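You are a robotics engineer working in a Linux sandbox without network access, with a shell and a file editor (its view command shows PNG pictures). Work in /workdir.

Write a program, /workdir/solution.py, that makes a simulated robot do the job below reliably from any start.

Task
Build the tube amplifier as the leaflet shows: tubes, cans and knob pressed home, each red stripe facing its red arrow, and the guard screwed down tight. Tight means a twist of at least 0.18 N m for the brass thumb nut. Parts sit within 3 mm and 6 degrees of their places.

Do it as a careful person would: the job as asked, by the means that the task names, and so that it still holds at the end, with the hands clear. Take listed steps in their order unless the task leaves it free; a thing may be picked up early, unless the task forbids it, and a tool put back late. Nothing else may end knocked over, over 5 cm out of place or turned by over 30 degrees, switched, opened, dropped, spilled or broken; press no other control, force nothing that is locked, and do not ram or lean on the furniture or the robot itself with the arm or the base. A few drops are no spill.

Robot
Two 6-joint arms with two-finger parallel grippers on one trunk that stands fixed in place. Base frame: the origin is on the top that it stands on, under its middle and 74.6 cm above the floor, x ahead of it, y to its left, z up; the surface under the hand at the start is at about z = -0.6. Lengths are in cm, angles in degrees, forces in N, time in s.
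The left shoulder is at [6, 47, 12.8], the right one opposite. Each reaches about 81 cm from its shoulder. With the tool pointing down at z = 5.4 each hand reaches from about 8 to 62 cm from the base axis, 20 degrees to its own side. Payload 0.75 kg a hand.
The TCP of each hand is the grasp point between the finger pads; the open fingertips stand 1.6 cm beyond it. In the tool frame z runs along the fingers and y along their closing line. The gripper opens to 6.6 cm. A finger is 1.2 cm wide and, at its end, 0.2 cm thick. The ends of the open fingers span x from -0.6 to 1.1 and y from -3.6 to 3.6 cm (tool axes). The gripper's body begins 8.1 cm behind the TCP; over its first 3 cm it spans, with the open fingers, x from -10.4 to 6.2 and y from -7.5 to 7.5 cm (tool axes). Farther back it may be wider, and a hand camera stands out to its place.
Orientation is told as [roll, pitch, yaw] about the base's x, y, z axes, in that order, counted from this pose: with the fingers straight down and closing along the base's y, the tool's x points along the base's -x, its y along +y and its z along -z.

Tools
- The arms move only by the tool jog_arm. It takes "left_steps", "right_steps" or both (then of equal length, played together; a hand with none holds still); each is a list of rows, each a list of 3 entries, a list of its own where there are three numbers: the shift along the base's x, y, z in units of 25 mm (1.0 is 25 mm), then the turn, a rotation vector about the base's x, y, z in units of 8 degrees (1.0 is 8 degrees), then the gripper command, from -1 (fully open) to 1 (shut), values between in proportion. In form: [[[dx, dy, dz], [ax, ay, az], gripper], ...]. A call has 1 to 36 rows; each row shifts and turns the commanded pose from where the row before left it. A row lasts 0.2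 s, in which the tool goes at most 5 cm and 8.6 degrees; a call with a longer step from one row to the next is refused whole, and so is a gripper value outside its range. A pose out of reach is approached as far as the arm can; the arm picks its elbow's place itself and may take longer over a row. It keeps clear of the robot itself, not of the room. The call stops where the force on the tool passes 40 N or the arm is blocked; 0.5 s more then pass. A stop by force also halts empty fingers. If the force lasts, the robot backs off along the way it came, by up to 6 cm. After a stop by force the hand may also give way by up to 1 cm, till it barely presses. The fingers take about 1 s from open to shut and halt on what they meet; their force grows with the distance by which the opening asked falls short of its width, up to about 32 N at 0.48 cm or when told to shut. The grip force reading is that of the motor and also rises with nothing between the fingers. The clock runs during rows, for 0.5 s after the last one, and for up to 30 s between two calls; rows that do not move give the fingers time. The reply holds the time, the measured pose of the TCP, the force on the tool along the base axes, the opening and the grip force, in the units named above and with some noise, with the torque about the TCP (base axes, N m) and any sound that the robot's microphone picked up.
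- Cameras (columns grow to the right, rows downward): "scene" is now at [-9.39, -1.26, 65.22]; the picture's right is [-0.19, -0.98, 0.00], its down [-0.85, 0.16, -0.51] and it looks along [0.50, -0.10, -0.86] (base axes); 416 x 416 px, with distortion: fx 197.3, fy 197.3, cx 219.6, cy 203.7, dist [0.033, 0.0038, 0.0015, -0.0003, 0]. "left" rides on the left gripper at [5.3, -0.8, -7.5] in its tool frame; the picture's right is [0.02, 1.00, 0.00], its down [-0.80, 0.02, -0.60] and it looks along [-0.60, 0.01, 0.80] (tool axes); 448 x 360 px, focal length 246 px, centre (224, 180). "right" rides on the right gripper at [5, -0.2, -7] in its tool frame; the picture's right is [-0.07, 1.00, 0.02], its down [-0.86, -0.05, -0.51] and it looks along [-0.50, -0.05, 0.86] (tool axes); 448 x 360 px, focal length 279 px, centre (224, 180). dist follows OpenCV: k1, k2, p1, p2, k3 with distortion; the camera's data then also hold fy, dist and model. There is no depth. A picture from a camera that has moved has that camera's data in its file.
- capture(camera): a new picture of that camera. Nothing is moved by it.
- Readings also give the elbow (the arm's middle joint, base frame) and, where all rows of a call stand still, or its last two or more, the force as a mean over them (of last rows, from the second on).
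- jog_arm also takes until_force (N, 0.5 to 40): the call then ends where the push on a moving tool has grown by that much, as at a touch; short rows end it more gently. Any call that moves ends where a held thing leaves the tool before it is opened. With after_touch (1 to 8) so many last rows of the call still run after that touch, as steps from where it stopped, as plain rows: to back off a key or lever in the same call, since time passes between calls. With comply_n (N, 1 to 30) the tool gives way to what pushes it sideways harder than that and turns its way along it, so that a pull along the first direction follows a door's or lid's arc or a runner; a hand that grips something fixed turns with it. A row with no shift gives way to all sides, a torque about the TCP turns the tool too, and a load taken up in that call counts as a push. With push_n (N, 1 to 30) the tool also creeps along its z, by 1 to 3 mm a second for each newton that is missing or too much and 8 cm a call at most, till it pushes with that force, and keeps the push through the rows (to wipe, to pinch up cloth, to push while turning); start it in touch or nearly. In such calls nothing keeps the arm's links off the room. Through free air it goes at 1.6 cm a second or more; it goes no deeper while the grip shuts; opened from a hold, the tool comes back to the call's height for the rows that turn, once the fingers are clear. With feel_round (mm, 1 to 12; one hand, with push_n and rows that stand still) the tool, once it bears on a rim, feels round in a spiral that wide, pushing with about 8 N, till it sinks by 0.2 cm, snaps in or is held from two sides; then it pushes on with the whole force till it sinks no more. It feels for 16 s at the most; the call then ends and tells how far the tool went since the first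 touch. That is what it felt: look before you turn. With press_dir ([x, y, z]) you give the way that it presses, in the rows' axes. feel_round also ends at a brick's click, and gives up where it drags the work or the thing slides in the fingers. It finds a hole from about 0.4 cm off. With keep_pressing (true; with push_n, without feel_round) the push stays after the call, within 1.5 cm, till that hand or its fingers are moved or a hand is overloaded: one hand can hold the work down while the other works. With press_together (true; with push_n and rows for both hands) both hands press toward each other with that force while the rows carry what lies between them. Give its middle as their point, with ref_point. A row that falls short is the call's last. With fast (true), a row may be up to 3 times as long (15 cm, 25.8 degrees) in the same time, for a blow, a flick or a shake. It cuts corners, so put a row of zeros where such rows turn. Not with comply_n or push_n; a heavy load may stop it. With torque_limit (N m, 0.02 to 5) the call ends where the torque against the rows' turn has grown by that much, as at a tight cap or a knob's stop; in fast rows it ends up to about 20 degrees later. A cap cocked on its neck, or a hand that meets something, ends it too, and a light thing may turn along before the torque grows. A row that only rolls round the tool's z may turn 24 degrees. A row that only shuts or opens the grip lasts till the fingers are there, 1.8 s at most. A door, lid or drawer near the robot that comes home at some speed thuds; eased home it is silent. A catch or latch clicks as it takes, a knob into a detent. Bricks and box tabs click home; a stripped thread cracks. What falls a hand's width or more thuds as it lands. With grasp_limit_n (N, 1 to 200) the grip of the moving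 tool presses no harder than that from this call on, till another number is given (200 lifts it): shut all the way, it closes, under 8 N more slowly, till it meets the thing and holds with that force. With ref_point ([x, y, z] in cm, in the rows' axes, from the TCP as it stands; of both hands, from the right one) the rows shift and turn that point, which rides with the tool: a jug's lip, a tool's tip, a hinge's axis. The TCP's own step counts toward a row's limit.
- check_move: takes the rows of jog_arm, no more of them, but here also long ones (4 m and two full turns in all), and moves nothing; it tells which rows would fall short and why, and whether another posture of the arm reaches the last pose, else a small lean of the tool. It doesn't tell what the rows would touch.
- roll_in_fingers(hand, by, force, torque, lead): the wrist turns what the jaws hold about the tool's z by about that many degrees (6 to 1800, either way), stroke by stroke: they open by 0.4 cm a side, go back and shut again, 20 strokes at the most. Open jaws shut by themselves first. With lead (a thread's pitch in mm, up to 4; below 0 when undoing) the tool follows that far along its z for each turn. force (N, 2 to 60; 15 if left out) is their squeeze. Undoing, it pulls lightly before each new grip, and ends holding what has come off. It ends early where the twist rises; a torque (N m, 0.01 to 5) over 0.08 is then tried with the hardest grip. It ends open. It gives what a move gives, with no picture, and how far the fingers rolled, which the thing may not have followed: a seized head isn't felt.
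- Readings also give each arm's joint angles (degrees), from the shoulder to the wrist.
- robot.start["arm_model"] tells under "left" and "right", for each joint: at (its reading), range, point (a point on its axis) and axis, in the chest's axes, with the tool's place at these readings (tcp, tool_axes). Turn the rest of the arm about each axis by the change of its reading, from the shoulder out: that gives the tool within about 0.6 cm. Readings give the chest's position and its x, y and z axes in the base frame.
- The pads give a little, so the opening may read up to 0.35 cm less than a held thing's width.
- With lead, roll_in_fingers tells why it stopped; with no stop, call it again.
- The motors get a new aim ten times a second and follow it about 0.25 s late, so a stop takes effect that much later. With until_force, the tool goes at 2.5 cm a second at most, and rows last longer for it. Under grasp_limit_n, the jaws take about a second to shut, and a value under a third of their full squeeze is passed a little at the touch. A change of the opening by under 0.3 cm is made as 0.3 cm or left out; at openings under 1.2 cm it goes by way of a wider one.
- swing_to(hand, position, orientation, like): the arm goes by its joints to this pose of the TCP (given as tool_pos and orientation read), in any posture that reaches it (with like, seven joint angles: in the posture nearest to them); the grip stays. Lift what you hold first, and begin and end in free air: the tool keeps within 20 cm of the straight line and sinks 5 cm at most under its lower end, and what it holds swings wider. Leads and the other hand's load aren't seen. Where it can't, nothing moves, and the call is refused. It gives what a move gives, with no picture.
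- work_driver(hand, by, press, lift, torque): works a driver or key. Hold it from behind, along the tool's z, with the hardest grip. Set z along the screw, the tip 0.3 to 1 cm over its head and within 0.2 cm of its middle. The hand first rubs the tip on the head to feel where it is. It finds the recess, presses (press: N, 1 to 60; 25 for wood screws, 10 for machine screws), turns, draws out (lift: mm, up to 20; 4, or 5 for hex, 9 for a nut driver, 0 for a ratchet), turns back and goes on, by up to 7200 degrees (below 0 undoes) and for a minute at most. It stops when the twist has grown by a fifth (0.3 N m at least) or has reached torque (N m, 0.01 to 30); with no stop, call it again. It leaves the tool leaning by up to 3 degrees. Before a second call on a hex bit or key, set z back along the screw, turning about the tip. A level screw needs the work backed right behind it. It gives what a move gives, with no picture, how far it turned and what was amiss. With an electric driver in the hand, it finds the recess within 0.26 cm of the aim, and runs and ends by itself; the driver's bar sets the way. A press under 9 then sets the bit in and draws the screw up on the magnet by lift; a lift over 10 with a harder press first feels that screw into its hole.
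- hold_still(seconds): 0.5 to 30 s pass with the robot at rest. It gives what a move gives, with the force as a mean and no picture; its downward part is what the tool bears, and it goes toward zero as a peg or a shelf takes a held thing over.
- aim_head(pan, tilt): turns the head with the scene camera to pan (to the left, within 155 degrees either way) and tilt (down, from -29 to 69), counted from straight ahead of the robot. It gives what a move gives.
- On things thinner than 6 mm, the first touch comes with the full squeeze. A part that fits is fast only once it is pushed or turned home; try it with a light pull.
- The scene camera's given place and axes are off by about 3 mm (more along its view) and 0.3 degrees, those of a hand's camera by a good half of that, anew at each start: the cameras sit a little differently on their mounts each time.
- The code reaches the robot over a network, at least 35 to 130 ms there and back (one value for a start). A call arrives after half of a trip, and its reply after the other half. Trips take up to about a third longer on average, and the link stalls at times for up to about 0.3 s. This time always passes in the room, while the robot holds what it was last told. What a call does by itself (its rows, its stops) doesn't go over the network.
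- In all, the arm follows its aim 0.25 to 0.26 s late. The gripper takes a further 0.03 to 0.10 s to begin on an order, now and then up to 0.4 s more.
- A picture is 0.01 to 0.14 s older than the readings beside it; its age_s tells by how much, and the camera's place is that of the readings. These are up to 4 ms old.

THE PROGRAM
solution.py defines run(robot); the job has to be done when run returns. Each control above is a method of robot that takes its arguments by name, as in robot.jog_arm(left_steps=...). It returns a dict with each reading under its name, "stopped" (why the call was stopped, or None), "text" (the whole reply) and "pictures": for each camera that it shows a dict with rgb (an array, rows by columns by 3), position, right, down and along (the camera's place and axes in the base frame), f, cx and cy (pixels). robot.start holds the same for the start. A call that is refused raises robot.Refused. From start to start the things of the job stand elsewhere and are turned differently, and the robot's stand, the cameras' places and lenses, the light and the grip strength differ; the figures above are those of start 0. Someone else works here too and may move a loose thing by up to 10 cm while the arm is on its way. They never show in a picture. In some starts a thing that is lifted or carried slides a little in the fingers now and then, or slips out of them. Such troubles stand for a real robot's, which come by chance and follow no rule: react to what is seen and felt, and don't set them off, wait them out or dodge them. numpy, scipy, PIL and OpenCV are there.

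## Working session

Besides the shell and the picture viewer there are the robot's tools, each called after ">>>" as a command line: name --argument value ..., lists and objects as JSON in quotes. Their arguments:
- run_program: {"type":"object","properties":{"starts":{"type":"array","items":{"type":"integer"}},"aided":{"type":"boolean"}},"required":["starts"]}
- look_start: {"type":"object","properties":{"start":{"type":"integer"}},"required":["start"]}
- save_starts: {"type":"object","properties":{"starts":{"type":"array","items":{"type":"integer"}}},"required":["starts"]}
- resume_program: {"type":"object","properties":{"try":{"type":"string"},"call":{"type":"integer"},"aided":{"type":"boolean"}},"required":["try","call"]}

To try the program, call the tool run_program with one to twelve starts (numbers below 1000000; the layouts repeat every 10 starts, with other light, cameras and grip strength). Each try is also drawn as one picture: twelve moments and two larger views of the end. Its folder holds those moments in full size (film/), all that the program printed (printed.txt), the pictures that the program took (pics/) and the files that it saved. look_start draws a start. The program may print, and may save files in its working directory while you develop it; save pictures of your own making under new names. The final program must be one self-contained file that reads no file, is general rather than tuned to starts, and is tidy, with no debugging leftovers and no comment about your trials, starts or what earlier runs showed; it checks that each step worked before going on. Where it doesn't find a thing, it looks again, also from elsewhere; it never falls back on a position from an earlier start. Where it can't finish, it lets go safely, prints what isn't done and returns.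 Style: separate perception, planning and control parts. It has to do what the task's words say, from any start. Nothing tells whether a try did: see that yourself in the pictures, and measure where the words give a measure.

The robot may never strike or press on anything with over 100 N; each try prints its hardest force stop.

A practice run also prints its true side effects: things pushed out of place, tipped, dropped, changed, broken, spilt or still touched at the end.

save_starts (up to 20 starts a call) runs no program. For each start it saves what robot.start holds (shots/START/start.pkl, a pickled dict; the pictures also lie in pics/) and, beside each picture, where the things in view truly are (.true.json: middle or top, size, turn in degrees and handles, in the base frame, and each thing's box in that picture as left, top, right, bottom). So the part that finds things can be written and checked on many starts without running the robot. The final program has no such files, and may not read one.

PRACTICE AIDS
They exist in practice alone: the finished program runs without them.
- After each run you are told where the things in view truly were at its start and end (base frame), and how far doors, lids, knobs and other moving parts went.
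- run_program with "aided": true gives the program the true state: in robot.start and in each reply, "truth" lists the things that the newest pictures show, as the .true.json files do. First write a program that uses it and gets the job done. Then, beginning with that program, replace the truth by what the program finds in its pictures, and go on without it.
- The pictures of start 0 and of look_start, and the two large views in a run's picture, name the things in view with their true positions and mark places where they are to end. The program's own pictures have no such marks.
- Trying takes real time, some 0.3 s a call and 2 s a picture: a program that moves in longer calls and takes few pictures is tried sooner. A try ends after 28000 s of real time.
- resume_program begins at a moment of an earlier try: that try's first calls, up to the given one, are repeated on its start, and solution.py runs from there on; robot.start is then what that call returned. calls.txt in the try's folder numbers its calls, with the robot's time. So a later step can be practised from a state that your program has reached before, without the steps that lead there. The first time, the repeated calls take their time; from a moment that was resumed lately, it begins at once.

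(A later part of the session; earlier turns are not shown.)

```bash
cd /workdir && cat src/24_kit.py src/25_seats.py src/26_world.py
```

```text
# ======================================================================================
# Models: the kit at its nominal size
# ======================================================================================

def patch(xs, ys, z, rgb):
    """Rows of x, y, z and the colour expected there."""
    return np.array([[x, y, z, *rgb] for x in xs for y in ys], float)


def outline(half_x, half_y, centre, colour, spacing):
    """The edges of a level rectangle."""
    return join([line_edge(centre + out * a - along * (b - 0.3), centre + out * a + along * (b - 0.3), out, colour,
                           max(int(2 * b / spacing), 6))
                 for out, along, a, b in ((X, Y, half_x, half_y), (-X, Y, half_x, half_y),
                                          (Y, X, half_y, half_x), (-Y, X, half_y, half_x))])


FELT_RGB = (85, 100, 70)
GLASS = Finish([0.18, 0.18, 0.18, -0.7], 16, (90, 95, 87), (190, 194, 187))
PORCELAIN = Finish([0.45, 0.45, 0.45, -1.0], 14, (135, 133, 130), (255, 255, 255))
STEEL = Finish(BRIGHT, 13, (100, 100, 100), (255, 255, 255))
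CHROME = Finish(ANY_COLOUR, 40, (30, 30, 30), (255, 255, 255))
GETTER = Finish(ANY_COLOUR, 200, (0, 0, 0), (255, 255, 255))
BAKELITE = Finish([-0.3, -0.3, -0.3, -0.6], 11, (8, 8, 8), (78, 75, 71))
GREY_PAINT = Finish([0, 0, 0, -1.4], 7, (45, 45, 44), (115, 114, 114))
BLUE_PAINT = Finish([-0.45, -0.3, 0.7, 0], 22, (30, 45, 85), (56, 88, 165), (130, 150, 205))
RED_PAINT = Finish([0.7, -0.6, -0.2, 0], 22, (75, 22, 20), (180, 35, 30), (220, 95, 85))
BRASS = Finish([0.55, 0.2, -0.7, 0], 16, (50, 38, 12), (120, 85, 25), (190, 140, 50))
GLOSSY_BRASS = Finish([0.6, 0.4, -0.15, 0], 24, (135, 105, 35), (195, 165, 60), (190, 190, 110), (195, 195, 185),
                      (255, 255, 250))


class Chassis:
    """The origin is the middle of the top plate; x runs from V1 to V4, y from knob to transformer."""

    HEIGHT = 5.2
    ROW = -0.5
    SOCKET_TOP = 0.93
    ROD_X, ROD_TOP, ROD_RADIUS = 10.8, 11.85, 0.3
    LARGE_X, SMALL_X = 2.8, 7.2
    CAN_X, CAN_Y = 8.5, 5.2
    KNOB_Y, KNOB_SEAT, SHAFT_TOP = -6.0, 0.4, 1.4
    GREY_SPOTS = patch(np.linspace(-3, 3, 7), [4.5, 5.2, 6.0], 6.3, ())
    PATCHES = np.concatenate([
        patch(np.linspace(-10.5, 10.5, 8), [-7.5, -4.5], 0, (215, 205, 170)),
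        patch([-10.6, -6.0, 6.0, 10.6], [2.2, 7.6], 0, (215, 205, 170)),
        patch([-2.7, -0.9, 0.9, 2.7], [3.5, 5.2, 6.9], 5.5, (70, 70, 70)),
        patch([-CAN_X, CAN_X], [CAN_Y], 0.7, (70, 70, 70)),
        patch([-12.5, 12.5], np.linspace(-7.5, 7.5, 5), 0, (85, 60, 45)),
        patch(np.linspace(-10, 10, 6), [-12, 12], -2.5, FELT_RGB)])

    def edges(self, eye):
        edges = []
        for side in (-1, 1):
            edges.append(line_edge([side * 11.47, -8, -0.1], [side * 11.47, 8, -0.1], side * X, -BRIGHT, 24))
            rim = line_edge([-11, side * 8.49, -0.12], [11, side * 8.49, -0.12], side * Y, -BRIGHT, 32)
            edges.append(choose(rim, facing(rim, eye) < -0.02))
            for x, outer, inner in ((self.LARGE_X, 1.69, 0.99), (self.SMALL_X, 1.19, 0.69)):
                edges.append(circle_edge([side * x, self.ROW, self.SOCKET_TOP], outer, [0, 0, -1, 0], 20))
                edges.append(hole_edges([side * x, self.ROW, 0.86], inner, 0.09, BRIGHT, 20, eye))
            for height, sense in ((0.9, -1), (0.0, 1)):
                ring = circle_edge([side * self.CAN_X, self.CAN_Y, height], 1.33, BRIGHT, 28)
                edges.append(choose(ring, sense * facing(ring, eye) > 0))
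            x, green = side * self.LARGE_X, [0, 1, 0, 0]
            edges += [line_edge([x + lean * 0.06, -2.36, 0], [x + lean * 0.28, -2.96, 0], [lean, 0.4, 0], green, 3)
                      for lean in (-1, 1)]
            edges.append(line_edge([x - 0.2, -3.1, 0], [x + 0.2, -3.1, 0], -Y, green, 3))
        return join(edges)

    def body(self):
        return box([-12.9, -8.7, -self.HEIGHT], [12.9, 8.7, 0])

    def transformer(self):
        return [box([-3.7, 2.7, 0], [3.7, 7.7, 5.9]), box([-4.1, 4.0, 0], [4.1, 6.4, 6.4])]

    def rods(self):
        return [post(side * self.ROD_X, self.ROW, self.ROD_RADIUS, 0, self.ROD_TOP) for side in (-1, 1)]

    def screens(self):
        return self.transformer() + self.rods()

    def solids(self):
        sockets = [post(side * x, y, radius, 0, self.SOCKET_TOP) for side in (-1, 1) for x, y, radius in (
            (self.LARGE_X, self.ROW, 1.7), (self.SMALL_X, self.ROW, 1.2), (self.CAN_X, self.CAN_Y, 1.35))]
        shaft = post(0, self.KNOB_Y, 0.3, 0, self.SHAFT_TOP)
        return [self.body(), shaft] + sockets + self.transformer() + self.rods()


class Board:
    """The origin is the middle of the felt; x runs from the rack to the guard's sleepers."""

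    THICKNESS = 1.0
    RACK = np.array([-28.0, -6.5, 1.6])
    # x and y from the rack's middle, radius
    HOLES = ((-7, 4.5, 1.0), (0, 4.5, 1.0), (7, 4.5, 0.75), (-7, -4.5, 0.7), (0, -4.5, 0.7), (7, -4.5, 0.75))
    PATCHES = np.concatenate([
        patch(RACK[0] + np.linspace(-9.5, 9.5, 6), RACK[1] + np.array([-6.5, -2, 2, 6.5]), 1.6, (225, 195, 130)),
        patch(RACK[0] + np.linspace(-9.5, 9.5, 6), [4, 12], 0, FELT_RGB),
        patch([-15.5], [-14, -10, -6, -2], 0, FELT_RGB),
        patch([20, 26, 32, 39], [-5, 5, 14.5], 0, FELT_RGB),
        patch([-10, -4, 2, 8], [-14.5], 0, FELT_RGB)])

    def edges(self, eye):
        rack = outline(10.52, 7.52, self.RACK, -BRIGHT, 0.7)
        holes = [circle_edge(self.RACK + [x, y, 0], radius, BRIGHT, 16) for x, y, radius in self.HOLES]
        return join([choose(rack, facing(rack, eye) < 0), outline(40.6, 16.1, np.zeros(3), BRIGHT, 1.5), *holes])

    def screens(self):
        return [box(self.RACK - [10.2, 7.2, 1.6], self.RACK + [10.2, 7.2, -0.3])]

    def levels(self):
        """Table, felt, rack and sleepers: what things may lie on."""
        return [box([-150, -150, -20], [150, 150, -self.THICKNESS]), box([-41, -16.5, -1], [41, 16.5, 0]),
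                box(self.RACK - [10.5, 7.5, 1.6], self.RACK + [10.5, 7.5, 0]),
                *(box([x - 0.5, -14.1, 0], [x + 0.5, -8.1, 1.4]) for x in (21.0, 31.0))]

    def leaflet(self):
        return box([-80, 0, -2], [80, 30, 31]).moved(shift(y=19) @ turn("x", -20))

    def solids(self):
        return self.levels() + [post(x, 9, 0.3, 0, 2) for x in (22.0, 29.5)] + [self.leaflet()]


class Spindle:
    """A part that is round about its z axis, with the origin in the face on which it is seated.

    `profile` lists height, radius, and the finish of the surface from the entry before up to
    there (None for a mirror). `plainness` is how well a clear picture of it scores. `rests` weighs
    lying, standing and standing on its head. `wires` is the height at which copper shows through glass.
    """

    def __init__(self, name, profile, plainness, rests, pins=None, wires=None, bore=None, keyed=False):
        self.name, self.profile, self.keyed = name, profile, keyed
        self.plainness, self.rests = plainness, rests
        self.pins, self.wires, self.bore = pins, wires, bore
        self.length = max(z for z, _, _ in profile)
        self.radius = max(r for _, r, _ in profile)
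        self.bottom = -pins.length if pins else 0.0
        self.squat = self.length < 2 * self.radius
        self.slender = not self.squat

    def bands(self):
        return [(z0, r0, z1, r1, finish) for (z0, r0, _), (z1, r1, finish) in zip(self.profile, self.profile[1:])]

    def radius_at(self, height):
        return max(r0 for z0, r0, z1, _, _ in self.bands() if z0 <= height <= z1)

    def symmetries(self):
        rolls = turn("z", np.arange(0, 360, 15))
        reversible = self.bore and self.bore.depth == self.length
        return np.concatenate([rolls, shift(z=self.length) @ turn("x", 180) @ rolls]) if reversible else rolls

    def leads(self):
        """The points that first meet the seat."""
        return np.array([self.bottom * Z])

    def balls(self):
        return np.array([[0, 0, z, 1.15 * self.radius] for z in np.linspace(
            self.bottom + 0.6 * self.radius, self.length - 0.6 * self.radius, int(self.length / self.radius))])

    def edges(self, eye):
        edges, faces = [], []
        bearing, distance = heading(eye), max(norm(eye[:2]), 1e-6)
        around = turn("z", bearing + np.arange(7.5, 360, 15))[:, :3, 0]
        for z0, r0, z1, r1, finish in self.bands():
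            radial, axial = unit([z1 - z0, r0 - r1])
            faces.append((radial * around + axial * Z, finish))
            cosine = (radial * r0 + axial * (z0 - eye[2])) / max(radial * distance, 1e-6)
            if finish and abs(cosine) < 1 and z1 - z0 > 0.25:
                for out in turn("z", bearing + np.degrees(np.arccos(cosine)) * np.array([-1, 1]))[:, :3, 0]:
                    count = int(np.ceil((z1 - z0) * distance / norm(eye) / 0.3))
                    edges.append(line_edge(r0 * out + z0 * Z, r1 * out + z1 * Z, out, -finish.contrast, count))
        for (z, r, _), (below, lower), (above, upper) in zip(self.profile[1:], faces, faces[1:]):
            points = r * around + z * Z
            first, second = (dot(unit(eye - points), normals) > 0.1 for normals in (below, above))
            rims = [(first & ~second, below + above, lower and lower.contrast),
                    (second & ~first, below + above, upper and upper.contrast)]
            if lower is not upper:
                change = (upper.contrast if upper else 0) - (lower.contrast if lower else 0)
                rims.append((first & second, np.cross(np.cross(Z, around), below + above), change))
            edges += [choose(Edges(points, np.cross(Z, around), outward, np.tile(-colour, (len(points), 1))), shown)
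                      for shown, outward, colour in rims if colour is not None]
        return join(edges)

    def skin(self, eye):
        """For each band that shows, its finish, points that face the eye, and how much it counts."""
        around = turn("z", heading(eye) + np.arange(0, 360, 30))[:, :3, 0]
        patches = []
        for z0, r0, z1, r1, finish in self.bands():
            width = np.hypot(z1 - z0, r1 - r0)
            shares = (np.arange(np.ceil(width / 0.9))[:, None, None] + 0.5) / np.ceil(width / 0.9)
            points = (r0 + shares * (r1 - r0)) * around + (z0 + shares * (z1 - z0)) * Z
            shown = dot(unit(eye - points), (z1 - z0) * around + (r0 - r1) * Z) > 0.4 * width
            if finish not in (None, GETTER) and shown.any():
                patches.append((finish, points[shown], np.sqrt(shown.mean() * width * (r0 + r1))))
        return patches

    def screens(self):
        return [post(0, 0, min(r0, r1) - 0.22, z0 + 0.2, z1 - 0.2) for z0, r0, z1, r1, _ in self.bands() if z1 - z0 > 1]

    def solids(self):
        pins = [post(0, 0, self.pins.radius, self.bottom, 0)] if self.pins else []
        return [post(0, 0, self.radius, 0, self.length)] + pins

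    def attitudes(self):
        """For each way of resting on level ground, its weight and its poses about the origin."""
        lying = turn("z", np.arange(0, 360, 15)) @ shift(-self.length / 2, 0, self.radius) @ turn("y", 90)
        ways = lying, shift(z=[-self.bottom]), shift(z=self.length) @ turn("y", [180])
        return [(chance, poses) for chance, poses in zip(self.rests, ways) if chance]


class Guard:
    """The bar over the tubes. The origin is the middle of its lower face; x runs along it."""

    name, plainness = "guard", 0.7
    pins = wires = keyed = squat = slender = None
    HALF_LENGTH, HALF_WIDTH, THICKNESS = 12.2, 2.0, 0.5
    HOLES = [(side * x, radius) for side in (-1, 1)
             for x, radius in ((Chassis.LARGE_X, 0.78), (Chassis.SMALL_X, 0.78), (Chassis.ROD_X, 0.37))]

    def symmetries(self):
        turns = turn("z", [0, 180])
        return np.concatenate([turns, shift(z=self.THICKNESS) @ turn("x", 180) @ turns])

    def leads(self):
        return np.outer([-1, 1], Chassis.ROD_X * X)

    def balls(self):
        return patch(np.linspace(-11.4, 11.4, 16), [-1.2, 1.2], self.THICKNESS / 2, [1.0])

    def edges(self, eye):
        top, bottom = (outline(self.HALF_LENGTH, self.HALF_WIDTH, z * Z, ANY_COLOUR, 0.5) for z in (self.THICKNESS, 0))
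        holes = [circle_edge([x, 0, self.THICKNESS], radius, ANY_COLOUR, 12) for x, radius in self.HOLES]
        return join([choose(top, facing(top, eye) < 0.05), choose(bottom, facing(bottom, eye) >= 0.05), *holes])

    def skin(self, eye):
        xs = [x for x, _ in self.HOLES]
        return [(GREY_PAINT, patch(xs, [-1.4, 1.4], self.THICKNESS, ()), 1.0),
                (BAKELITE, patch([x for x, radius in self.HOLES if radius > 0.5], [0], self.THICKNESS, ()), 0.8)]

    def screens(self):
        return []

    def solids(self):
        return [box([-self.HALF_LENGTH, -self.HALF_WIDTH, 0], [self.HALF_LENGTH, self.HALF_WIDTH, self.THICKNESS])]

    def attitudes(self):
        return [(1.0, shift(z=1.0) @ turn("z", np.arange(0, 360, 5)) @ shift(Chassis.LARGE_X))]


Pins = namedtuple("Pins", "length radius")
Bore = namedtuple("Bore", "depth radius")
STRIPE = np.array([[1.64, 0, z] for z in (0.5, 0.8, 1.1, 1.4, 1.7)])     # along the rib on a large tube's base

CHASSIS, BOARD, GUARD = Chassis(), Board(), Guard()
CAN = Spindle("can", [(0, 0, None), (0, 1.25, BLUE_PAINT), (4.8, 1.25, BLUE_PAINT), (4.9, 1.1, BLUE_PAINT),
                      (4.9, 0, STEEL)], 0.55, (1, 0.9, 0.6), pins=Pins(0.8, 0.65))
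LARGE_TUBE = Spindle("large tube", [(0, 0, None), (0, 1.55, None), (2.0, 1.55, BAKELITE), (2.0, 1.47, GLASS),
                                    (6.9, 1.47, GLASS), (7.5, 1.08, GLASS), (7.8, 0.55, GETTER), (7.9, 0, GETTER)],
                     0.3, (1, 0.8, 0), pins=Pins(0.8, 0.9), wires=2.6, keyed=True)
SMALL_TUBE = Spindle("small tube", [(0, 0, None), (0, 1.07, None), (0.3, 1.05, PORCELAIN), (4.4, 1.03, GLASS),
                                    (4.95, 0.78, GLASS), (5.33, 0.4, GETTER), (5.5, 0, GETTER)],
                     0.42, (1, 0.7, 0), pins=Pins(0.8, 0.62), wires=0.85)
KNOB = Spindle("knob", [(0, 0, None), (0, 1.5, BAKELITE), (1.65, 1.5, BAKELITE), (1.8, 1.38, None), (1.8, 1.05, None),
                        (1.8, 0, STEEL)], 0.65, (0.6, 1, 0.6), bore=Bore(1.2, 0.35))
PILLAR = Spindle("pillar", [(0, 0, None), (0, 0.4, BAKELITE), (0, 0.72, STEEL), (10.4, 0.72, CHROME), (10.4, 0.4, STEEL),
                            (10.4, 0, BAKELITE)], 0.6, (0.7, 1, 0), bore=Bore(10.4, 0.38))
NUT = Spindle("thumb nut", [(0, 0, None), (0, 0.35, BAKELITE), (0, 1.3, GLOSSY_BRASS), (1.6, 1.3, BRASS),
                            (1.6, 0, GLOSSY_BRASS)], 0.6, (0.7, 1, 0.8), bore=Bore(1.2, 0.35))
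# pose: where the part ends, in the chassis's frame; entry: how far above that it first meets the
# chassis; fastening: "press", "rest" or "screw"
Seat = namedtuple("Seat", "name kind pose entry fastening")


def seat_pair(names, kind, x, y, z, entry, fastening):
    return [Seat(f"{kind.name} {name}", kind, shift(side * x, y, z) @ turn("z", -90), entry, fastening)
            for name, side in zip(names, (-1, 1))]


def leaflet_seats(c=CHASSIS):
    """The seats in the leaflet's order. A large tube's x axis, its stripe, points at the arrow."""
    ends, guard_top = ("by V1", "by V4"), PILLAR.length + GUARD.THICKNESS
    return [*seat_pair(("C1", "C2"), CAN, c.CAN_X, c.CAN_Y, c.SOCKET_TOP, CAN.pins.length, "press"),
            *seat_pair(("V2", "V3"), LARGE_TUBE, c.LARGE_X, c.ROW, c.SOCKET_TOP, LARGE_TUBE.pins.length, "press"),
            *seat_pair(("V1", "V4"), SMALL_TUBE, c.SMALL_X, c.ROW, c.SOCKET_TOP, SMALL_TUBE.pins.length, "press"),
            Seat("knob", KNOB, shift(0, c.KNOB_Y, c.KNOB_SEAT), c.SHAFT_TOP - c.KNOB_SEAT, "press"),
            *seat_pair(ends, PILLAR, c.ROD_X, c.ROW, 0, c.ROD_TOP, "rest"),
            Seat("guard", GUARD, shift(0, c.ROW, PILLAR.length), c.ROD_TOP - PILLAR.length, "rest"),
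            *seat_pair(ends, NUT, c.ROD_X, c.ROW, guard_top, c.ROD_TOP - guard_top, "screw")]


SEATS = leaflet_seats()
# ======================================================================================
# Models: what is known of the work
# ======================================================================================

@dataclass(eq=False)
class Part:
    kind: object
    pose: np.ndarray
    seat: Seat = None           # where it has been put in
    fast: bool = False          # it has snapped in or been tightened there
    oriented: bool = False      # its x axis is known to point at its stripe

    @property
    def yields(self):
        """Whether a finger may brush it without harm."""
        return not self.seat and (self.kind.squat or self.kind is GUARD or abs(self.pose[2, 2]) < 0.6)


@dataclass
class World:
    scale: float
    chassis: np.ndarray
    board: np.ndarray
    parts: list = field(default_factory=list)

    def placed(self, solids, pose):
        return [solid.scaled(self.scale).moved(pose) for solid in solids]

    def shape_of(self, part):
        return self.placed(part.kind.solids(), part.pose)

    def balls_of(self, part):
        return self.scale * part.kind.balls()

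    def seat_pose(self, seat):
        return self.chassis @ sized(seat.pose, self.scale)

    def occupant(self, seat):
        return next((part for part in self.parts if part.seat is seat), None)

    def loose(self, kind):
        return [part for part in self.parts if part.kind is kind and not part.seat]

    def shapes(self, *ignored):
        return [solid for part in self.parts if part not in ignored for solid in self.shape_of(part)]

    def fixtures(self):
        return self.placed(BOARD.solids(), self.board) + self.placed(CHASSIS.solids(), self.chassis)

    def obstacles(self, *ignored):
        return STAND + self.fixtures() + self.shapes(*ignored)

    def screens(self, *ignored):
        """What may hide a part from a camera."""
        return (self.placed([CHASSIS.body(), *CHASSIS.screens()], self.chassis)
                + self.placed(BOARD.screens(), self.board) + self.shapes(*ignored))

    def clutter(self, points, ways):
        """How ill things at these points stand out when seen from along the ways: 0 against the
        felt, more against the table, and 1 against anything else."""
        behind = points - ways * (points[..., 2:] - origin(self.board)[2]) / np.maximum(ways[..., 2:], 0.01)
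        felt = self.placed(BOARD.levels(), self.board)[1].distance(behind) < 0.1
        busy = (np.abs(behind[:, 0] - 31) > 25) | (np.abs(behind[:, 1]) > 45)
        for solid in self.screens():
            busy |= solid.grown(1.5).hides(behind, points - 4 * ways)
        return np.where(busy, 1.0, np.where(felt, 0.0, 0.25))

    def rack_holes(self):
        return apply(self.board, self.scale * (BOARD.RACK + np.array(BOARD.HOLES) * [1, 1, 0]))

    def ground(self, points):
        """The height of the table, board or rack under each point."""
        heights = np.full(points.shape[:-1], -np.inf)
        for level in self.placed(BOARD.levels()[:3], self.board):
            inside = (np.abs((points - origin(level.pose)) @ level.pose[:3, :2]) < level.half[:2]).all(-1)
            heights = np.where(inside, origin(level.pose)[2] + level.half[2], heights)
        return heights
```

```bash
cd /workdir && cat src/30_vision.py src/32_finding.py
```

```text
# ======================================================================================
# Perception: pictures and the fitting of shapes to their edges
# ======================================================================================

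def camera_pose(picture):
    pose = shift_by(picture["position"])
    axes = np.column_stack([picture["right"], picture["down"], picture["along"]])
    pose[:3, :3] = Rotation.from_matrix(axes).as_matrix()
    return pose


def sample(image, pixels):
    """Bilinear lookup at an array of (column, row) pairs; zero outside the image."""
    flat = pixels.reshape(-1, 2).astype(np.float32)
    padded = np.pad(flat, ((0, 1024 - len(flat) % 1024), (0, 0))).reshape(-1, 1024, 2)
    values = cv2.remap(image, padded, None, cv2.INTER_LINEAR)
    return values.reshape((-1,) + image.shape[2:])[:len(flat)].reshape(pixels.shape[:-1] + image.shape[2:])


class View:
    """A picture without distortion, its camera's pose, and which of its pixels show the work."""

    def __init__(self, picture, pose, gains=1.0):
        self.pose = pose
        self.focal = picture["f"]
        self.centre = np.array([picture["cx"], picture["cy"]]) - 0.5
        rgb = np.ascontiguousarray(picture["rgb"])
        if "dist" in picture:
            lens = np.array([[self.focal, 0, self.centre[0]],
                             [0, picture.get("fy", self.focal), self.centre[1]], [0, 0, 1]])
            ideal = np.array([[self.focal, 0, self.centre[0]], [0, self.focal, self.centre[1]], [0, 0, 1]])
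            maps = cv2.initUndistortRectifyMap(lens, np.asarray(picture["dist"], float), None, ideal,
                                               rgb.shape[1::-1], cv2.CV_32FC1)
            rgb = cv2.remap(rgb, *maps, cv2.INTER_CUBIC)
        self.rgb = rgb
        smooth = cv2.GaussianBlur(np.minimum(rgb * gains, 250 * np.min(gains)).astype(np.float32), (0, 0), 0.7)
        self.image = np.dstack([smooth, np.ptp(smooth, axis=2)])
        self.clear = np.zeros(rgb.shape[:2], np.uint8)
        self.clear[3:-3, 3:-3] = 1
        self.screens = []

    @property
    def eye(self):
        return origin(self.pose)

    def local(self, points):
        return (points - self.eye) @ self.pose[:3, :3]

    def pixels(self, points):
        local = self.local(points)
        return local[..., :2] / np.maximum(local[..., 2:], 0.1) * self.focal + self.centre

    def rays(self, pixels):
        flat = (pixels - self.centre) / self.focal
        return np.concatenate([flat, np.ones_like(flat[..., :1])], -1) @ self.pose[:3, :3].T

    def on_level(self, pixels, height):
        rays = self.rays(np.asarray(pixels, float))
        return self.eye + rays * (height - self.eye[2]) / np.minimum(rays[..., 2:], -1e-3)

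    def blank(self, corners, border):
        """Marks what the hull of these corners covers as not showing the work."""
        hull = cv2.convexHull(np.clip(self.pixels(corners), -5000, 5000).astype(np.int32))
        cv2.fillConvexPoly(self.clear, hull, 0)
        cv2.polylines(self.clear, [hull], True, 0, 2 * border + 1)

    def sees(self, points, screens=()):
        seen = sample(self.clear, self.pixels(points)) > 0
        for solid in (*self.screens, *screens):
            seen &= ~solid.hides(points, self.eye)
        return seen

    @lru_cache(maxsize=12)
    def slopes(self, blur):
        """How the picture, smoothed by `blur` pixels, changes to the right and downward."""
        smooth = cv2.GaussianBlur(self.image, (0, 0), blur)
        return [cv2.Sobel(smooth, cv2.CV_32F, *order, scale=np.hypot(blur, 1) / 8) * self.clear[..., None]
                for order in ((1, 0), (0, 1))]

    @lru_cache(maxsize=48)
    def presence(self, finish):
        """For each pixel, how surely it shows a small thing of this finish."""
        rgb = self.image[..., :3]
        backdrop = cv2.medianBlur(np.minimum(rgb[::4, ::4], 255).astype(np.uint8), 27)
        unlike = norm(rgb - cv2.resize(backdrop, self.clear.shape[::-1]))
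        shown = finish.chance(rgb) * np.tanh(cv2.GaussianBlur(unlike, (0, 0), 3) / 14) ** 2 * self.clear
        return cv2.GaussianBlur(shown, (0, 0), 2)

    def normals(self, pose, edges):
        """Pixels of the edges of a shape at one pose or many, and their outward unit normals."""
        pixels = self.pixels(apply(pose, edges.points))
        along = self.pixels(apply(pose, edges.points + 0.01 * edges.tangents)) - pixels
        out = self.pixels(apply(pose, edges.points + 0.01 * edges.outward)) - pixels
        normals = unit(along[..., ::-1] * [-1, 1])
        return pixels, normals * np.where(dot(normals, out) < 0, -1, 1)[..., None]


def visible_edges(shape, scale, pose, view, screens=()):
    """The edges of a shape that the view should show, in the shape's frame and at its scale."""
    edges = shape.edges(apply(inverse(pose), view.eye) / scale)
    edges = edges._replace(points=edges.points * scale)
    screens = [*screens, *(solid.scaled(scale).moved(pose).grown(0.15) for solid in shape.screens())]
    return choose(edges, view.sees(apply(pose, edges.points), screens))


def edge_strength(change, colour):
    """How well changes of colour across edges agree with what is expected there."""
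    return np.where(colour.any(-1), dot(change, colour), norm(change) / np.sqrt(3))


def nearest_edges(view, pixels, normals, colour, reach):
    """Offsets along the normals to the picture's edges, and the strengths of those edges."""
    steps = np.arange(-reach - 1, reach + 1.01, 0.5)
    profiles = sample(view.image, pixels[:, None] + steps[:, None] * normals[:, None])
    strength = edge_strength(profiles[:, 2:] - profiles[:, :-2], colour[:, None])
    before, here, after = strength[:, :-2], strength[:, 1:-1], strength[:, 2:]
    steps = steps[2:-2]
    peaks = np.where((here >= before) & (here > after), np.maximum(here, 0), 0)
    best = np.arange(len(pixels)), np.argmax(np.sqrt(peaks) * np.exp(-0.7 * (steps / reach) ** 2), 1)
    bend = np.minimum(before[best] - 2 * here[best] + after[best], -1e-6)
    return steps[best[1]] + 0.25 * np.clip((before[best] - after[best]) / bend, -1, 1), peaks[best]


def edge_scores(view, edges, poses, blur):
    """For each pose, the summed agreement of the edges with the picture smoothed by `blur` pixels.
    Agreement on one side of the shape alone does not count."""
    scores = np.zeros(len(poses))
    for first in range(0, len(poses) if len(edges.points) else 0, 1000):
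        pixels, normals = view.normals(poses[first:first + 1000], edges)
        right, down = (sample(slope, pixels) for slope in view.slopes(blur))
        across = right * normals[..., :1] + down * normals[..., 1:]
        along = down * normals[..., :1] - right * normals[..., 1:]
        agreement = np.tanh((edge_strength(across, edges.colour) - np.abs(edge_strength(along, edges.colour))) / 6)
        lopsided = ((agreement - agreement.mean(1, keepdims=True))[..., None] * normals).sum(1)
        scores[first:first + 1000] = agreement.sum(1) - norm(lopsided)
    return scores


# information: inverse covariance of the pose's twist from the pictures alone;
# support: the share of the expected edges that were found; count: how many were expected
Fit = namedtuple("Fit", "pose information support count")


def fit_shape(shape, scale, guess, views, spread, reaches=(6, 4, 3, 2), screens=(), start=None, pivot=np.eye(4)):
    """The pose near the guess at which the shape's edges lie on those of the pictures.

    `spread` is how far the guess may be off, along and about the axes of `pivot`, a pose in the shape.
    """
    pose = guess if start is None else start
    prior = np.diag(1.0 / np.square(spread))
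    for reach in reaches:
        rows, offsets, found = [], [], []
        for view in views:
            edges = visible_edges(shape, scale, pose, view, screens)
            pixels, normals = view.normals(pose, edges)
            offset, strength = nearest_edges(view, pixels, normals, edges.colour, reach)
            nudged = view.pixels(apply(pose @ pivot @ twist(1e-3 * np.eye(6)) @ inverse(pivot), edges.points))
            rows.append(dot(nudged - pixels, normals).T / 1e-3)
            offsets.append(offset)
            found.append(strength > 2.5)
        rows, offsets, found = map(np.concatenate, (rows, offsets, found))
        drift, step = untwist(inverse(guess @ pivot) @ pose @ pivot), np.zeros(6)
        for tolerance in reach * np.array([1.0, 0.6, 0.4, 0.25, 0.2]):
            weights = found / (1 + ((offsets - rows @ step) / tolerance) ** 2) / (2.5 * tolerance) ** 2
            information = rows.T @ (rows * weights[:, None])
            step = np.linalg.solve(information + prior, rows.T @ (weights * offsets) - prior @ drift)
        pose = pose @ pivot @ twist(step) @ inverse(pivot)
    agreeing = found & (np.abs(offsets - rows @ step) < 0.8)
    return Fit(pose, information, agreeing.sum() / max(len(agreeing), 1), len(agreeing))


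def colour_gains(view, scale, chassis):
    """The gains that make the transformer grey and give the top plate its usual brightness."""
    grey, plate = (np.median(sample(view.rgb, view.pixels(apply(chassis, scale * spots[:, :3]))), 0) + 1
                   for spots in (CHASSIS.GREY_SPOTS, CHASSIS.PATCHES[:24]))
    balance = np.clip(grey.mean() / grey * [1, 1.015, 0.98], 0.85, 1.15)
    return balance * 190 / np.mean(plate * balance)


def find_chassis_near(view, scale, guess, screens=()):
    """Fits the chassis in a view whose camera may be turned by several degrees."""
    edges = visible_edges(CHASSIS, scale, guess, view, screens)
    nod, pan, roll = grid(np.arange(-8, 8.1, 1.0), np.arange(-8, 8.1, 1.0), np.arange(-6, 6.1, 3.0))
    poses = view.pose @ turn("x", nod) @ turn("y", pan) @ turn("z", roll) @ inverse(view.pose) @ guess
    best = poses[np.argmax(edge_scores(view, choose(edges, slice(None, None, 2)), poses, 2.0))]
    return fit_shape(CHASSIS, scale, best, [view], [2, 2, 2, 4, 4, 4], (10, 7, 5, 3, 2, 2), screens)
# ======================================================================================
# Perception: finding the chassis, the board and the loose parts
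# ======================================================================================

def patch_scores(view, shape, scale, poses):
    """For each pose, the correlation of the shape's colour patches with the picture."""
    expected = shape.PATCHES[:, 3:].ravel()
    scores = []
    for first in range(0, len(poses), 2000):
        pixels = view.pixels(apply(poses[first:first + 2000], scale * shape.PATCHES[:, :3]))
        seen = sample(view.image, pixels)[..., :3].reshape(len(pixels), -1)
        scores.append(unit(seen - seen.mean(1, keepdims=True)) @ unit(expected - expected.mean()))
    return np.concatenate(scores)


def rough_poses(view, shape, scale, middle, reach, turn_step):
    """The likeliest level poses of a big shape within reach of a point, the best one first."""
    x, y, yaw = grid(*(np.arange(-r, r, 1.5) for r in reach), np.arange(0, 360, turn_step))
    poses = shift_by(middle) @ shift(x, y) @ turn("z", yaw)
    scores = patch_scores(view, shape, scale, poses)
    dx, dy, dyaw = grid(np.linspace(-1.5, 1.5, 7), np.linspace(-1.5, 1.5, 7), np.linspace(-1, 1, 7) * turn_step)
    found = []
    for _ in range(6):
        best = np.argmax(scores)
        near = poses[best] @ shift(dx, dy) @ turn("z", dyaw)
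        fine = patch_scores(view, shape, scale, near)
        found.append((fine.max(), near[np.argmax(fine)]))
        scores[(np.hypot(x - x[best], y - y[best]) < 4) & (np.abs(wrap(yaw - yaw[best])) < 2.5 * turn_step)] = -1
    return [pose for _, pose in sorted(found, key=lambda entry: -entry[0])]


def fit_board(world, views):
    screens = world.placed([CHASSIS.body(), *CHASSIS.screens()], world.chassis)
    dx, dy, yaw = grid(np.arange(-3, 3.1, 0.5), np.arange(-3, 3.1, 0.5), np.arange(-8, 8.1, 1.0))
    rack = shift_by(world.scale * BOARD.RACK)
    poses = world.board @ rack @ shift(dx, dy) @ turn("z", yaw) @ inverse(rack)
    scores = sum(edge_scores(view, visible_edges(BOARD, world.scale, world.board, view, screens), poses, 2.5)
                 for view in views if view.sees(apply(world.board @ rack, BOARD.PATCHES[:24, :3] - BOARD.RACK)).any())
    return fit_shape(BOARD, world.scale, poses[np.argmax(scores)], views, [2, 2, 0.3, 0.01, 0.01, 3],
                     (12, 9, 6, 4, 3), screens)


def free_spots(world, middle, reach, ignored=(), spacing=0.4):
    """A grid of the points on the ground round a middle that nothing known takes up."""
    x, y = grid(*(np.arange(-r, r, spacing) for r in reach))
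    spots = np.column_stack([x + middle[0], y + middle[1], np.zeros(len(x))])
    spots[:, 2] = world.ground(spots)
    taken = (world.placed([CHASSIS.body()], world.chassis) + world.placed([BOARD.leaflet()], world.board)
             + [solid.grown(-0.5) for solid in STAND] + world.shapes(*ignored))
    return spots[clearance(np.column_stack([spots + Z, np.full(len(x), 0.7)])[:, None], taken, 0.1) > 0]


def nearest_views(views, points, screens, count):
    """The views that show the points best."""
    merits = [view.sees(points, screens).mean() ** 2 / norm(view.eye - points[0]) for view in views]
    return [views[k] for k in np.argsort(merits)[::-1][:count] if merits[k] > 0.5 * max(merits)]


def colour_pattern(kind, scale, attitude):
    """What a part shows from above: finishes, their points and weights. Beside the part, its main
    finish counts against it."""
    skin = kind.skin(apply(inverse(attitude), 100 * Z))
    total = sum(weight for _, _, weight in skin)
    pattern = [(finish, scale * points, weight / total) for finish, points, weight in skin]
    finish, points, _ = max(pattern, key=lambda entry: entry[2])
    x, y = grid(*[np.arange(-14, 14, 0.2)] * 2)
    level = points.mean(0) + np.column_stack([x, y]) @ attitude[:2, :3]
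    beside = level[np.abs(kind.solids()[0].scaled(scale).distance(level) - 0.6) < 0.1]
    return pattern + [(finish, beside[::len(beside) // 13 | 1], -1.0)]


def colour_scores(world, pattern, poses, views):
    """For each pose, how well the pictures show the pattern."""
    middles = apply(poses, pattern[-1][1].mean(0))
    total, weight = np.zeros(len(poses)), np.full(len(poses), 0.25)
    for view in views:
        seen = view.sees(middles)
        seen[seen] = view.sees(middles[seen], world.screens()[:2])
        nearness = (30 / norm(middles[seen] - view.eye)) ** 2 * unit(view.eye - middles[seen])[:, 2] ** 2
        weight[seen] += nearness
        for finish, points, share in pattern if seen.any() else ():
            shown = sample(view.presence(finish), view.pixels(apply(poses[seen], points)))
            total[seen] += nearness * share * shown.mean(1)
    return total / weight


def likely_poses(world, kind, attitudes, views, spots, count):
    """The poses on the spots at which the pictures' colours agree best with a part. The spots are
    first sifted by those points of its pattern that hardly move as it turns."""
    attitudes = sized(attitudes, world.scale)
    pattern = colour_pattern(kind, world.scale, attitudes[0])
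    core = []
    for finish, points, share in pattern:
        points = apply(attitudes[0], points)
        core.append((finish, apply(turn("z", np.arange(0, 360, 60)), points[np.argmin(norm(points[:, :2]))]), share))
    promise = colour_scores(world, core, shift_by(spots), views)
    poses = (shift_by(spots[np.argsort(-promise)[:150 * count]])[:, None] @ attitudes).reshape(-1, 4, 4)
    scores = colour_scores(world, pattern, poses, views)
    middles = apply(poses, world.scale * origin(kind.solids()[0].pose))
    for _ in range(count):
        best = np.argmax(scores)
        if scores[best] <= 0:
            return
        yield poses[best]
        alike = np.abs(dot(poses[:, :3, 1], poses[best, :3, 1])) > 0.8
        scores *= np.where(norm(middles - middles[best]) < 2.0, np.where(alike, 0, 0.6), 1)


def search_pose(kind, scale, guess, views, spread, pivot, screens=()):
    """Fits a part that may be off from the guess by the spread, along and about the pivot's axes."""
    scatter = np.random.default_rng(0).normal(0, 1, (400, 6)) * spread
    scatter[0] = 0
    pose = guess
    for share, blur in ((1.0, 3.0), (0.7, 1.5), (0.4, 1.5), (0.2, 0.8)):
        poses = pose @ pivot @ twist(share * scatter) @ inverse(pivot)
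        scores = sum(edge_scores(view, choose(visible_edges(kind, scale, pose, view, screens), slice(None, None, 2)),
                                 poses, blur) for view in views)
        pose = poses[np.argmax(scores)]
    return fit_shape(kind, scale, guess, views, spread, (4, 3, 2), screens, pose, pivot)


def pin_stripes(view, kind, scale, pose, screens):
    """Short lines along a part's pins, as far as they show in the view."""
    eye = apply(inverse(pose), view.eye)
    across = unit(np.cross(Z, eye))
    lines = join([line_edge(scale * (offset * across + kind.bottom * Z), scale * (offset * across - 0.1 * Z),
                            across, ANY_COLOUR, 3) for offset in np.linspace(-1, 1, 11) * kind.pins.radius])
    return choose(lines, view.sees(apply(pose, lines.points), [*screens, kind.solids()[0].scaled(scale).moved(pose)]))


def copper_glow(view, kind, scale, pose, screens):
    """Whether a tube's glass is warmer where its wires should be than farther up, and whether that shows."""
    points = apply(pose @ shift(z=scale * (kind.wires + np.array([0, 2.0]))), 0.25 * np.r_[np.eye(3), -np.eye(3)])
    warmth = (sample(view.image, view.pixels(points)) @ [1, -0.5, -0.5, 0]).mean(1)
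    return np.array([np.tanh((warmth[0] - warmth[1]) / 6), 1]) * view.sees(points.reshape(-1, 3), screens).all()


def likeness(kind, scale, pose, views, screens=()):
    """How well the pictures bear out a part at this pose, from 0 to about 1: the product of what
    its outline, colours, pins and wires say. Each of these is kept as a sum and a count."""
    outline, colours, pins, wires = np.array([[0, 15], [0, 1e-6], [2, 6], [0.1, 0.1]])
    for view in views:
        poses = shift_by(np.column_stack(grid(*[np.linspace(-0.14, 0.14, 5)] * 2)) @ view.pose[:3, :2].T) @ pose
        edges = visible_edges(kind, scale, pose, view, screens)
        scores = edge_scores(view, edges, poses, 0.8)
        best = poses[np.argmax(scores)]
        outline += scores.max(), len(edges.points)
        for finish, points, weight in kind.skin(apply(inverse(best), view.eye) / scale):
            points = apply(best, scale * points)
            seen = weight * view.sees(points, screens)
            colours += np.mean(seen * finish.chance(sample(view.image, view.pixels(points)))), seen.mean()
        if kind.pins:
            stripes = pin_stripes(view, kind, scale, best, screens)
            pins += max(edge_scores(view, stripes, best[None], 0.3)[0], 0), len(stripes.points)
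        if kind.wires:
            wires += copper_glow(view, kind, scale, best, screens)
    outline, colours, pins, wires = (max(total / count, 0) for total, count in (outline, colours, pins, wires))
    return outline * colours * min(0.5 + 1.5 * pins, 1) * (0.5 + 0.5 * wires) / kind.plainness


def stripe_bearing(scale, pose, views, screens):
    """How far round from a large tube's x axis its red stripe lies, and how squarely it was seen:
    0 if not at all, 1 if it faced a camera."""
    bearings = np.arange(-180, 180, 1.0)
    found = []
    for view in views:
        poses = fit_shape(LARGE_TUBE, scale, pose, [view], [0.1, 0.1, 0.03, 0.3, 0.3, 0.01], (3, 2),
                          screens).pose @ turn("z", bearings)
        points = apply(poses, scale * STRIPE)
        squareness = dot(unit(view.eye - points[:, 0]), poses[:, :3, 0])
        seen = view.sees(points.reshape(-1, 3), screens).reshape(points.shape[:2]) & (squareness[:, None] > 0.03)
        rgb = sample(view.image, view.pixels(points))[..., :3]
        redness = (seen * (rgb[..., 0] - rgb[..., 1:].max(-1)) / (rgb[..., 0] + 25)).sum(1) / (seen.sum(1) + 0.5)
        peak = np.argmax(redness)
        if redness[peak] > 0.22:
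            apart = wrap(bearings - bearings[peak])
            weights = np.maximum(redness - redness[peak] / 2, 0) * (np.abs(apart) < 25)
            whole = seen[np.abs(apart) < 14].any(1).all()
            found.append((bearings[peak] + np.average(apart, weights=weights),
                          squareness[peak] / squareness.max() * (1.0 if whole else 0.2)))
        log("    stripe", round(redness[peak], 2), np.round(found[-1:], 1))  #dev
    if not found:
        return 0.0, 0.0
    angles, merits = np.transpose(found)
    return heading(merits ** 4 @ turn("z", angles)[:, :3, 0]), merits.max()


Sight = namedtuple("Sight", "likeness kind pose")


def landmarks(kind, scale, pose):
    """The middle of a part and points all round it."""
    body = kind.solids()[0].scaled(scale).moved(pose)
    return apply(body.pose, body.half * np.array([0 * X, X, -X, Y, -Y, Z, -Z]))


def recognise(kind, scale, guess, views, screens):
    """The best sight of a resting part near the guess, either end first."""
    body = kind.solids()[0].scaled(scale).pose
    lying = abs(guess[2, 2]) < 0.6
    spread = [1, 0.5, 0.4, 1, 2, 3] if kind is GUARD else [0.35, 0.35, 0.6 if lying else 0.25, 8, 8, 0.01]
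    sights = []
    for flip in turn("x", [0, 180] if lying else [0]):
        pose = search_pose(kind, scale, guess @ body @ flip @ inverse(body), views, spread, body, screens).pose
        sights.append(Sight(likeness(kind, scale, pose, views, screens), kind, pose))
    return max(sights, key=lambda sight: sight.likeness)


def sights_of(world, kind, views, spots, count, ignored=()):
    """Poses at which a part of this kind may rest on the spots, the likeliest one first."""
    screens = world.screens(*ignored)
    guesses = [(chance, guess) for chance, attitudes in kind.attitudes()
               for guess in likely_poses(world, kind, attitudes, views, spots, round(count * chance ** 2))]
    if kind.pins:
        guesses += [(1.0, shift_by(hole)) for hole in world.rack_holes() if norm(spots - hole).min() < 1]
    sights = []
    for chance, guess in guesses:
        chosen = nearest_views(views, landmarks(kind, world.scale, guess), screens, 3)
        if chosen:
            sight = recognise(kind, world.scale, guess, chosen, screens)
            sights.append(sight._replace(likeness=chance * sight.likeness))
    return sorted(sights, key=lambda sight: -sight.likeness)


def distinct_parts(world, sights, wanted):
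    """Of the sights, the likeliest ones that take up no common room, as many of each kind as wanted."""
    parts = []
    for sight in sorted(sights, key=lambda sight: -sight.likeness):
        points = landmarks(sight.kind, world.scale, sight.pose)
        core = (points + points[0]) / 2
        free = all(world.shape_of(part)[0].distance(core).min() > 0 for part in parts)
        if free and sum(part.kind is sight.kind for part in parts) < wanted.count(sight.kind):
            parts.append(Part(sight.kind, sight.pose))
            parts[-1].l = sight.likeness  #dev
    return parts
```

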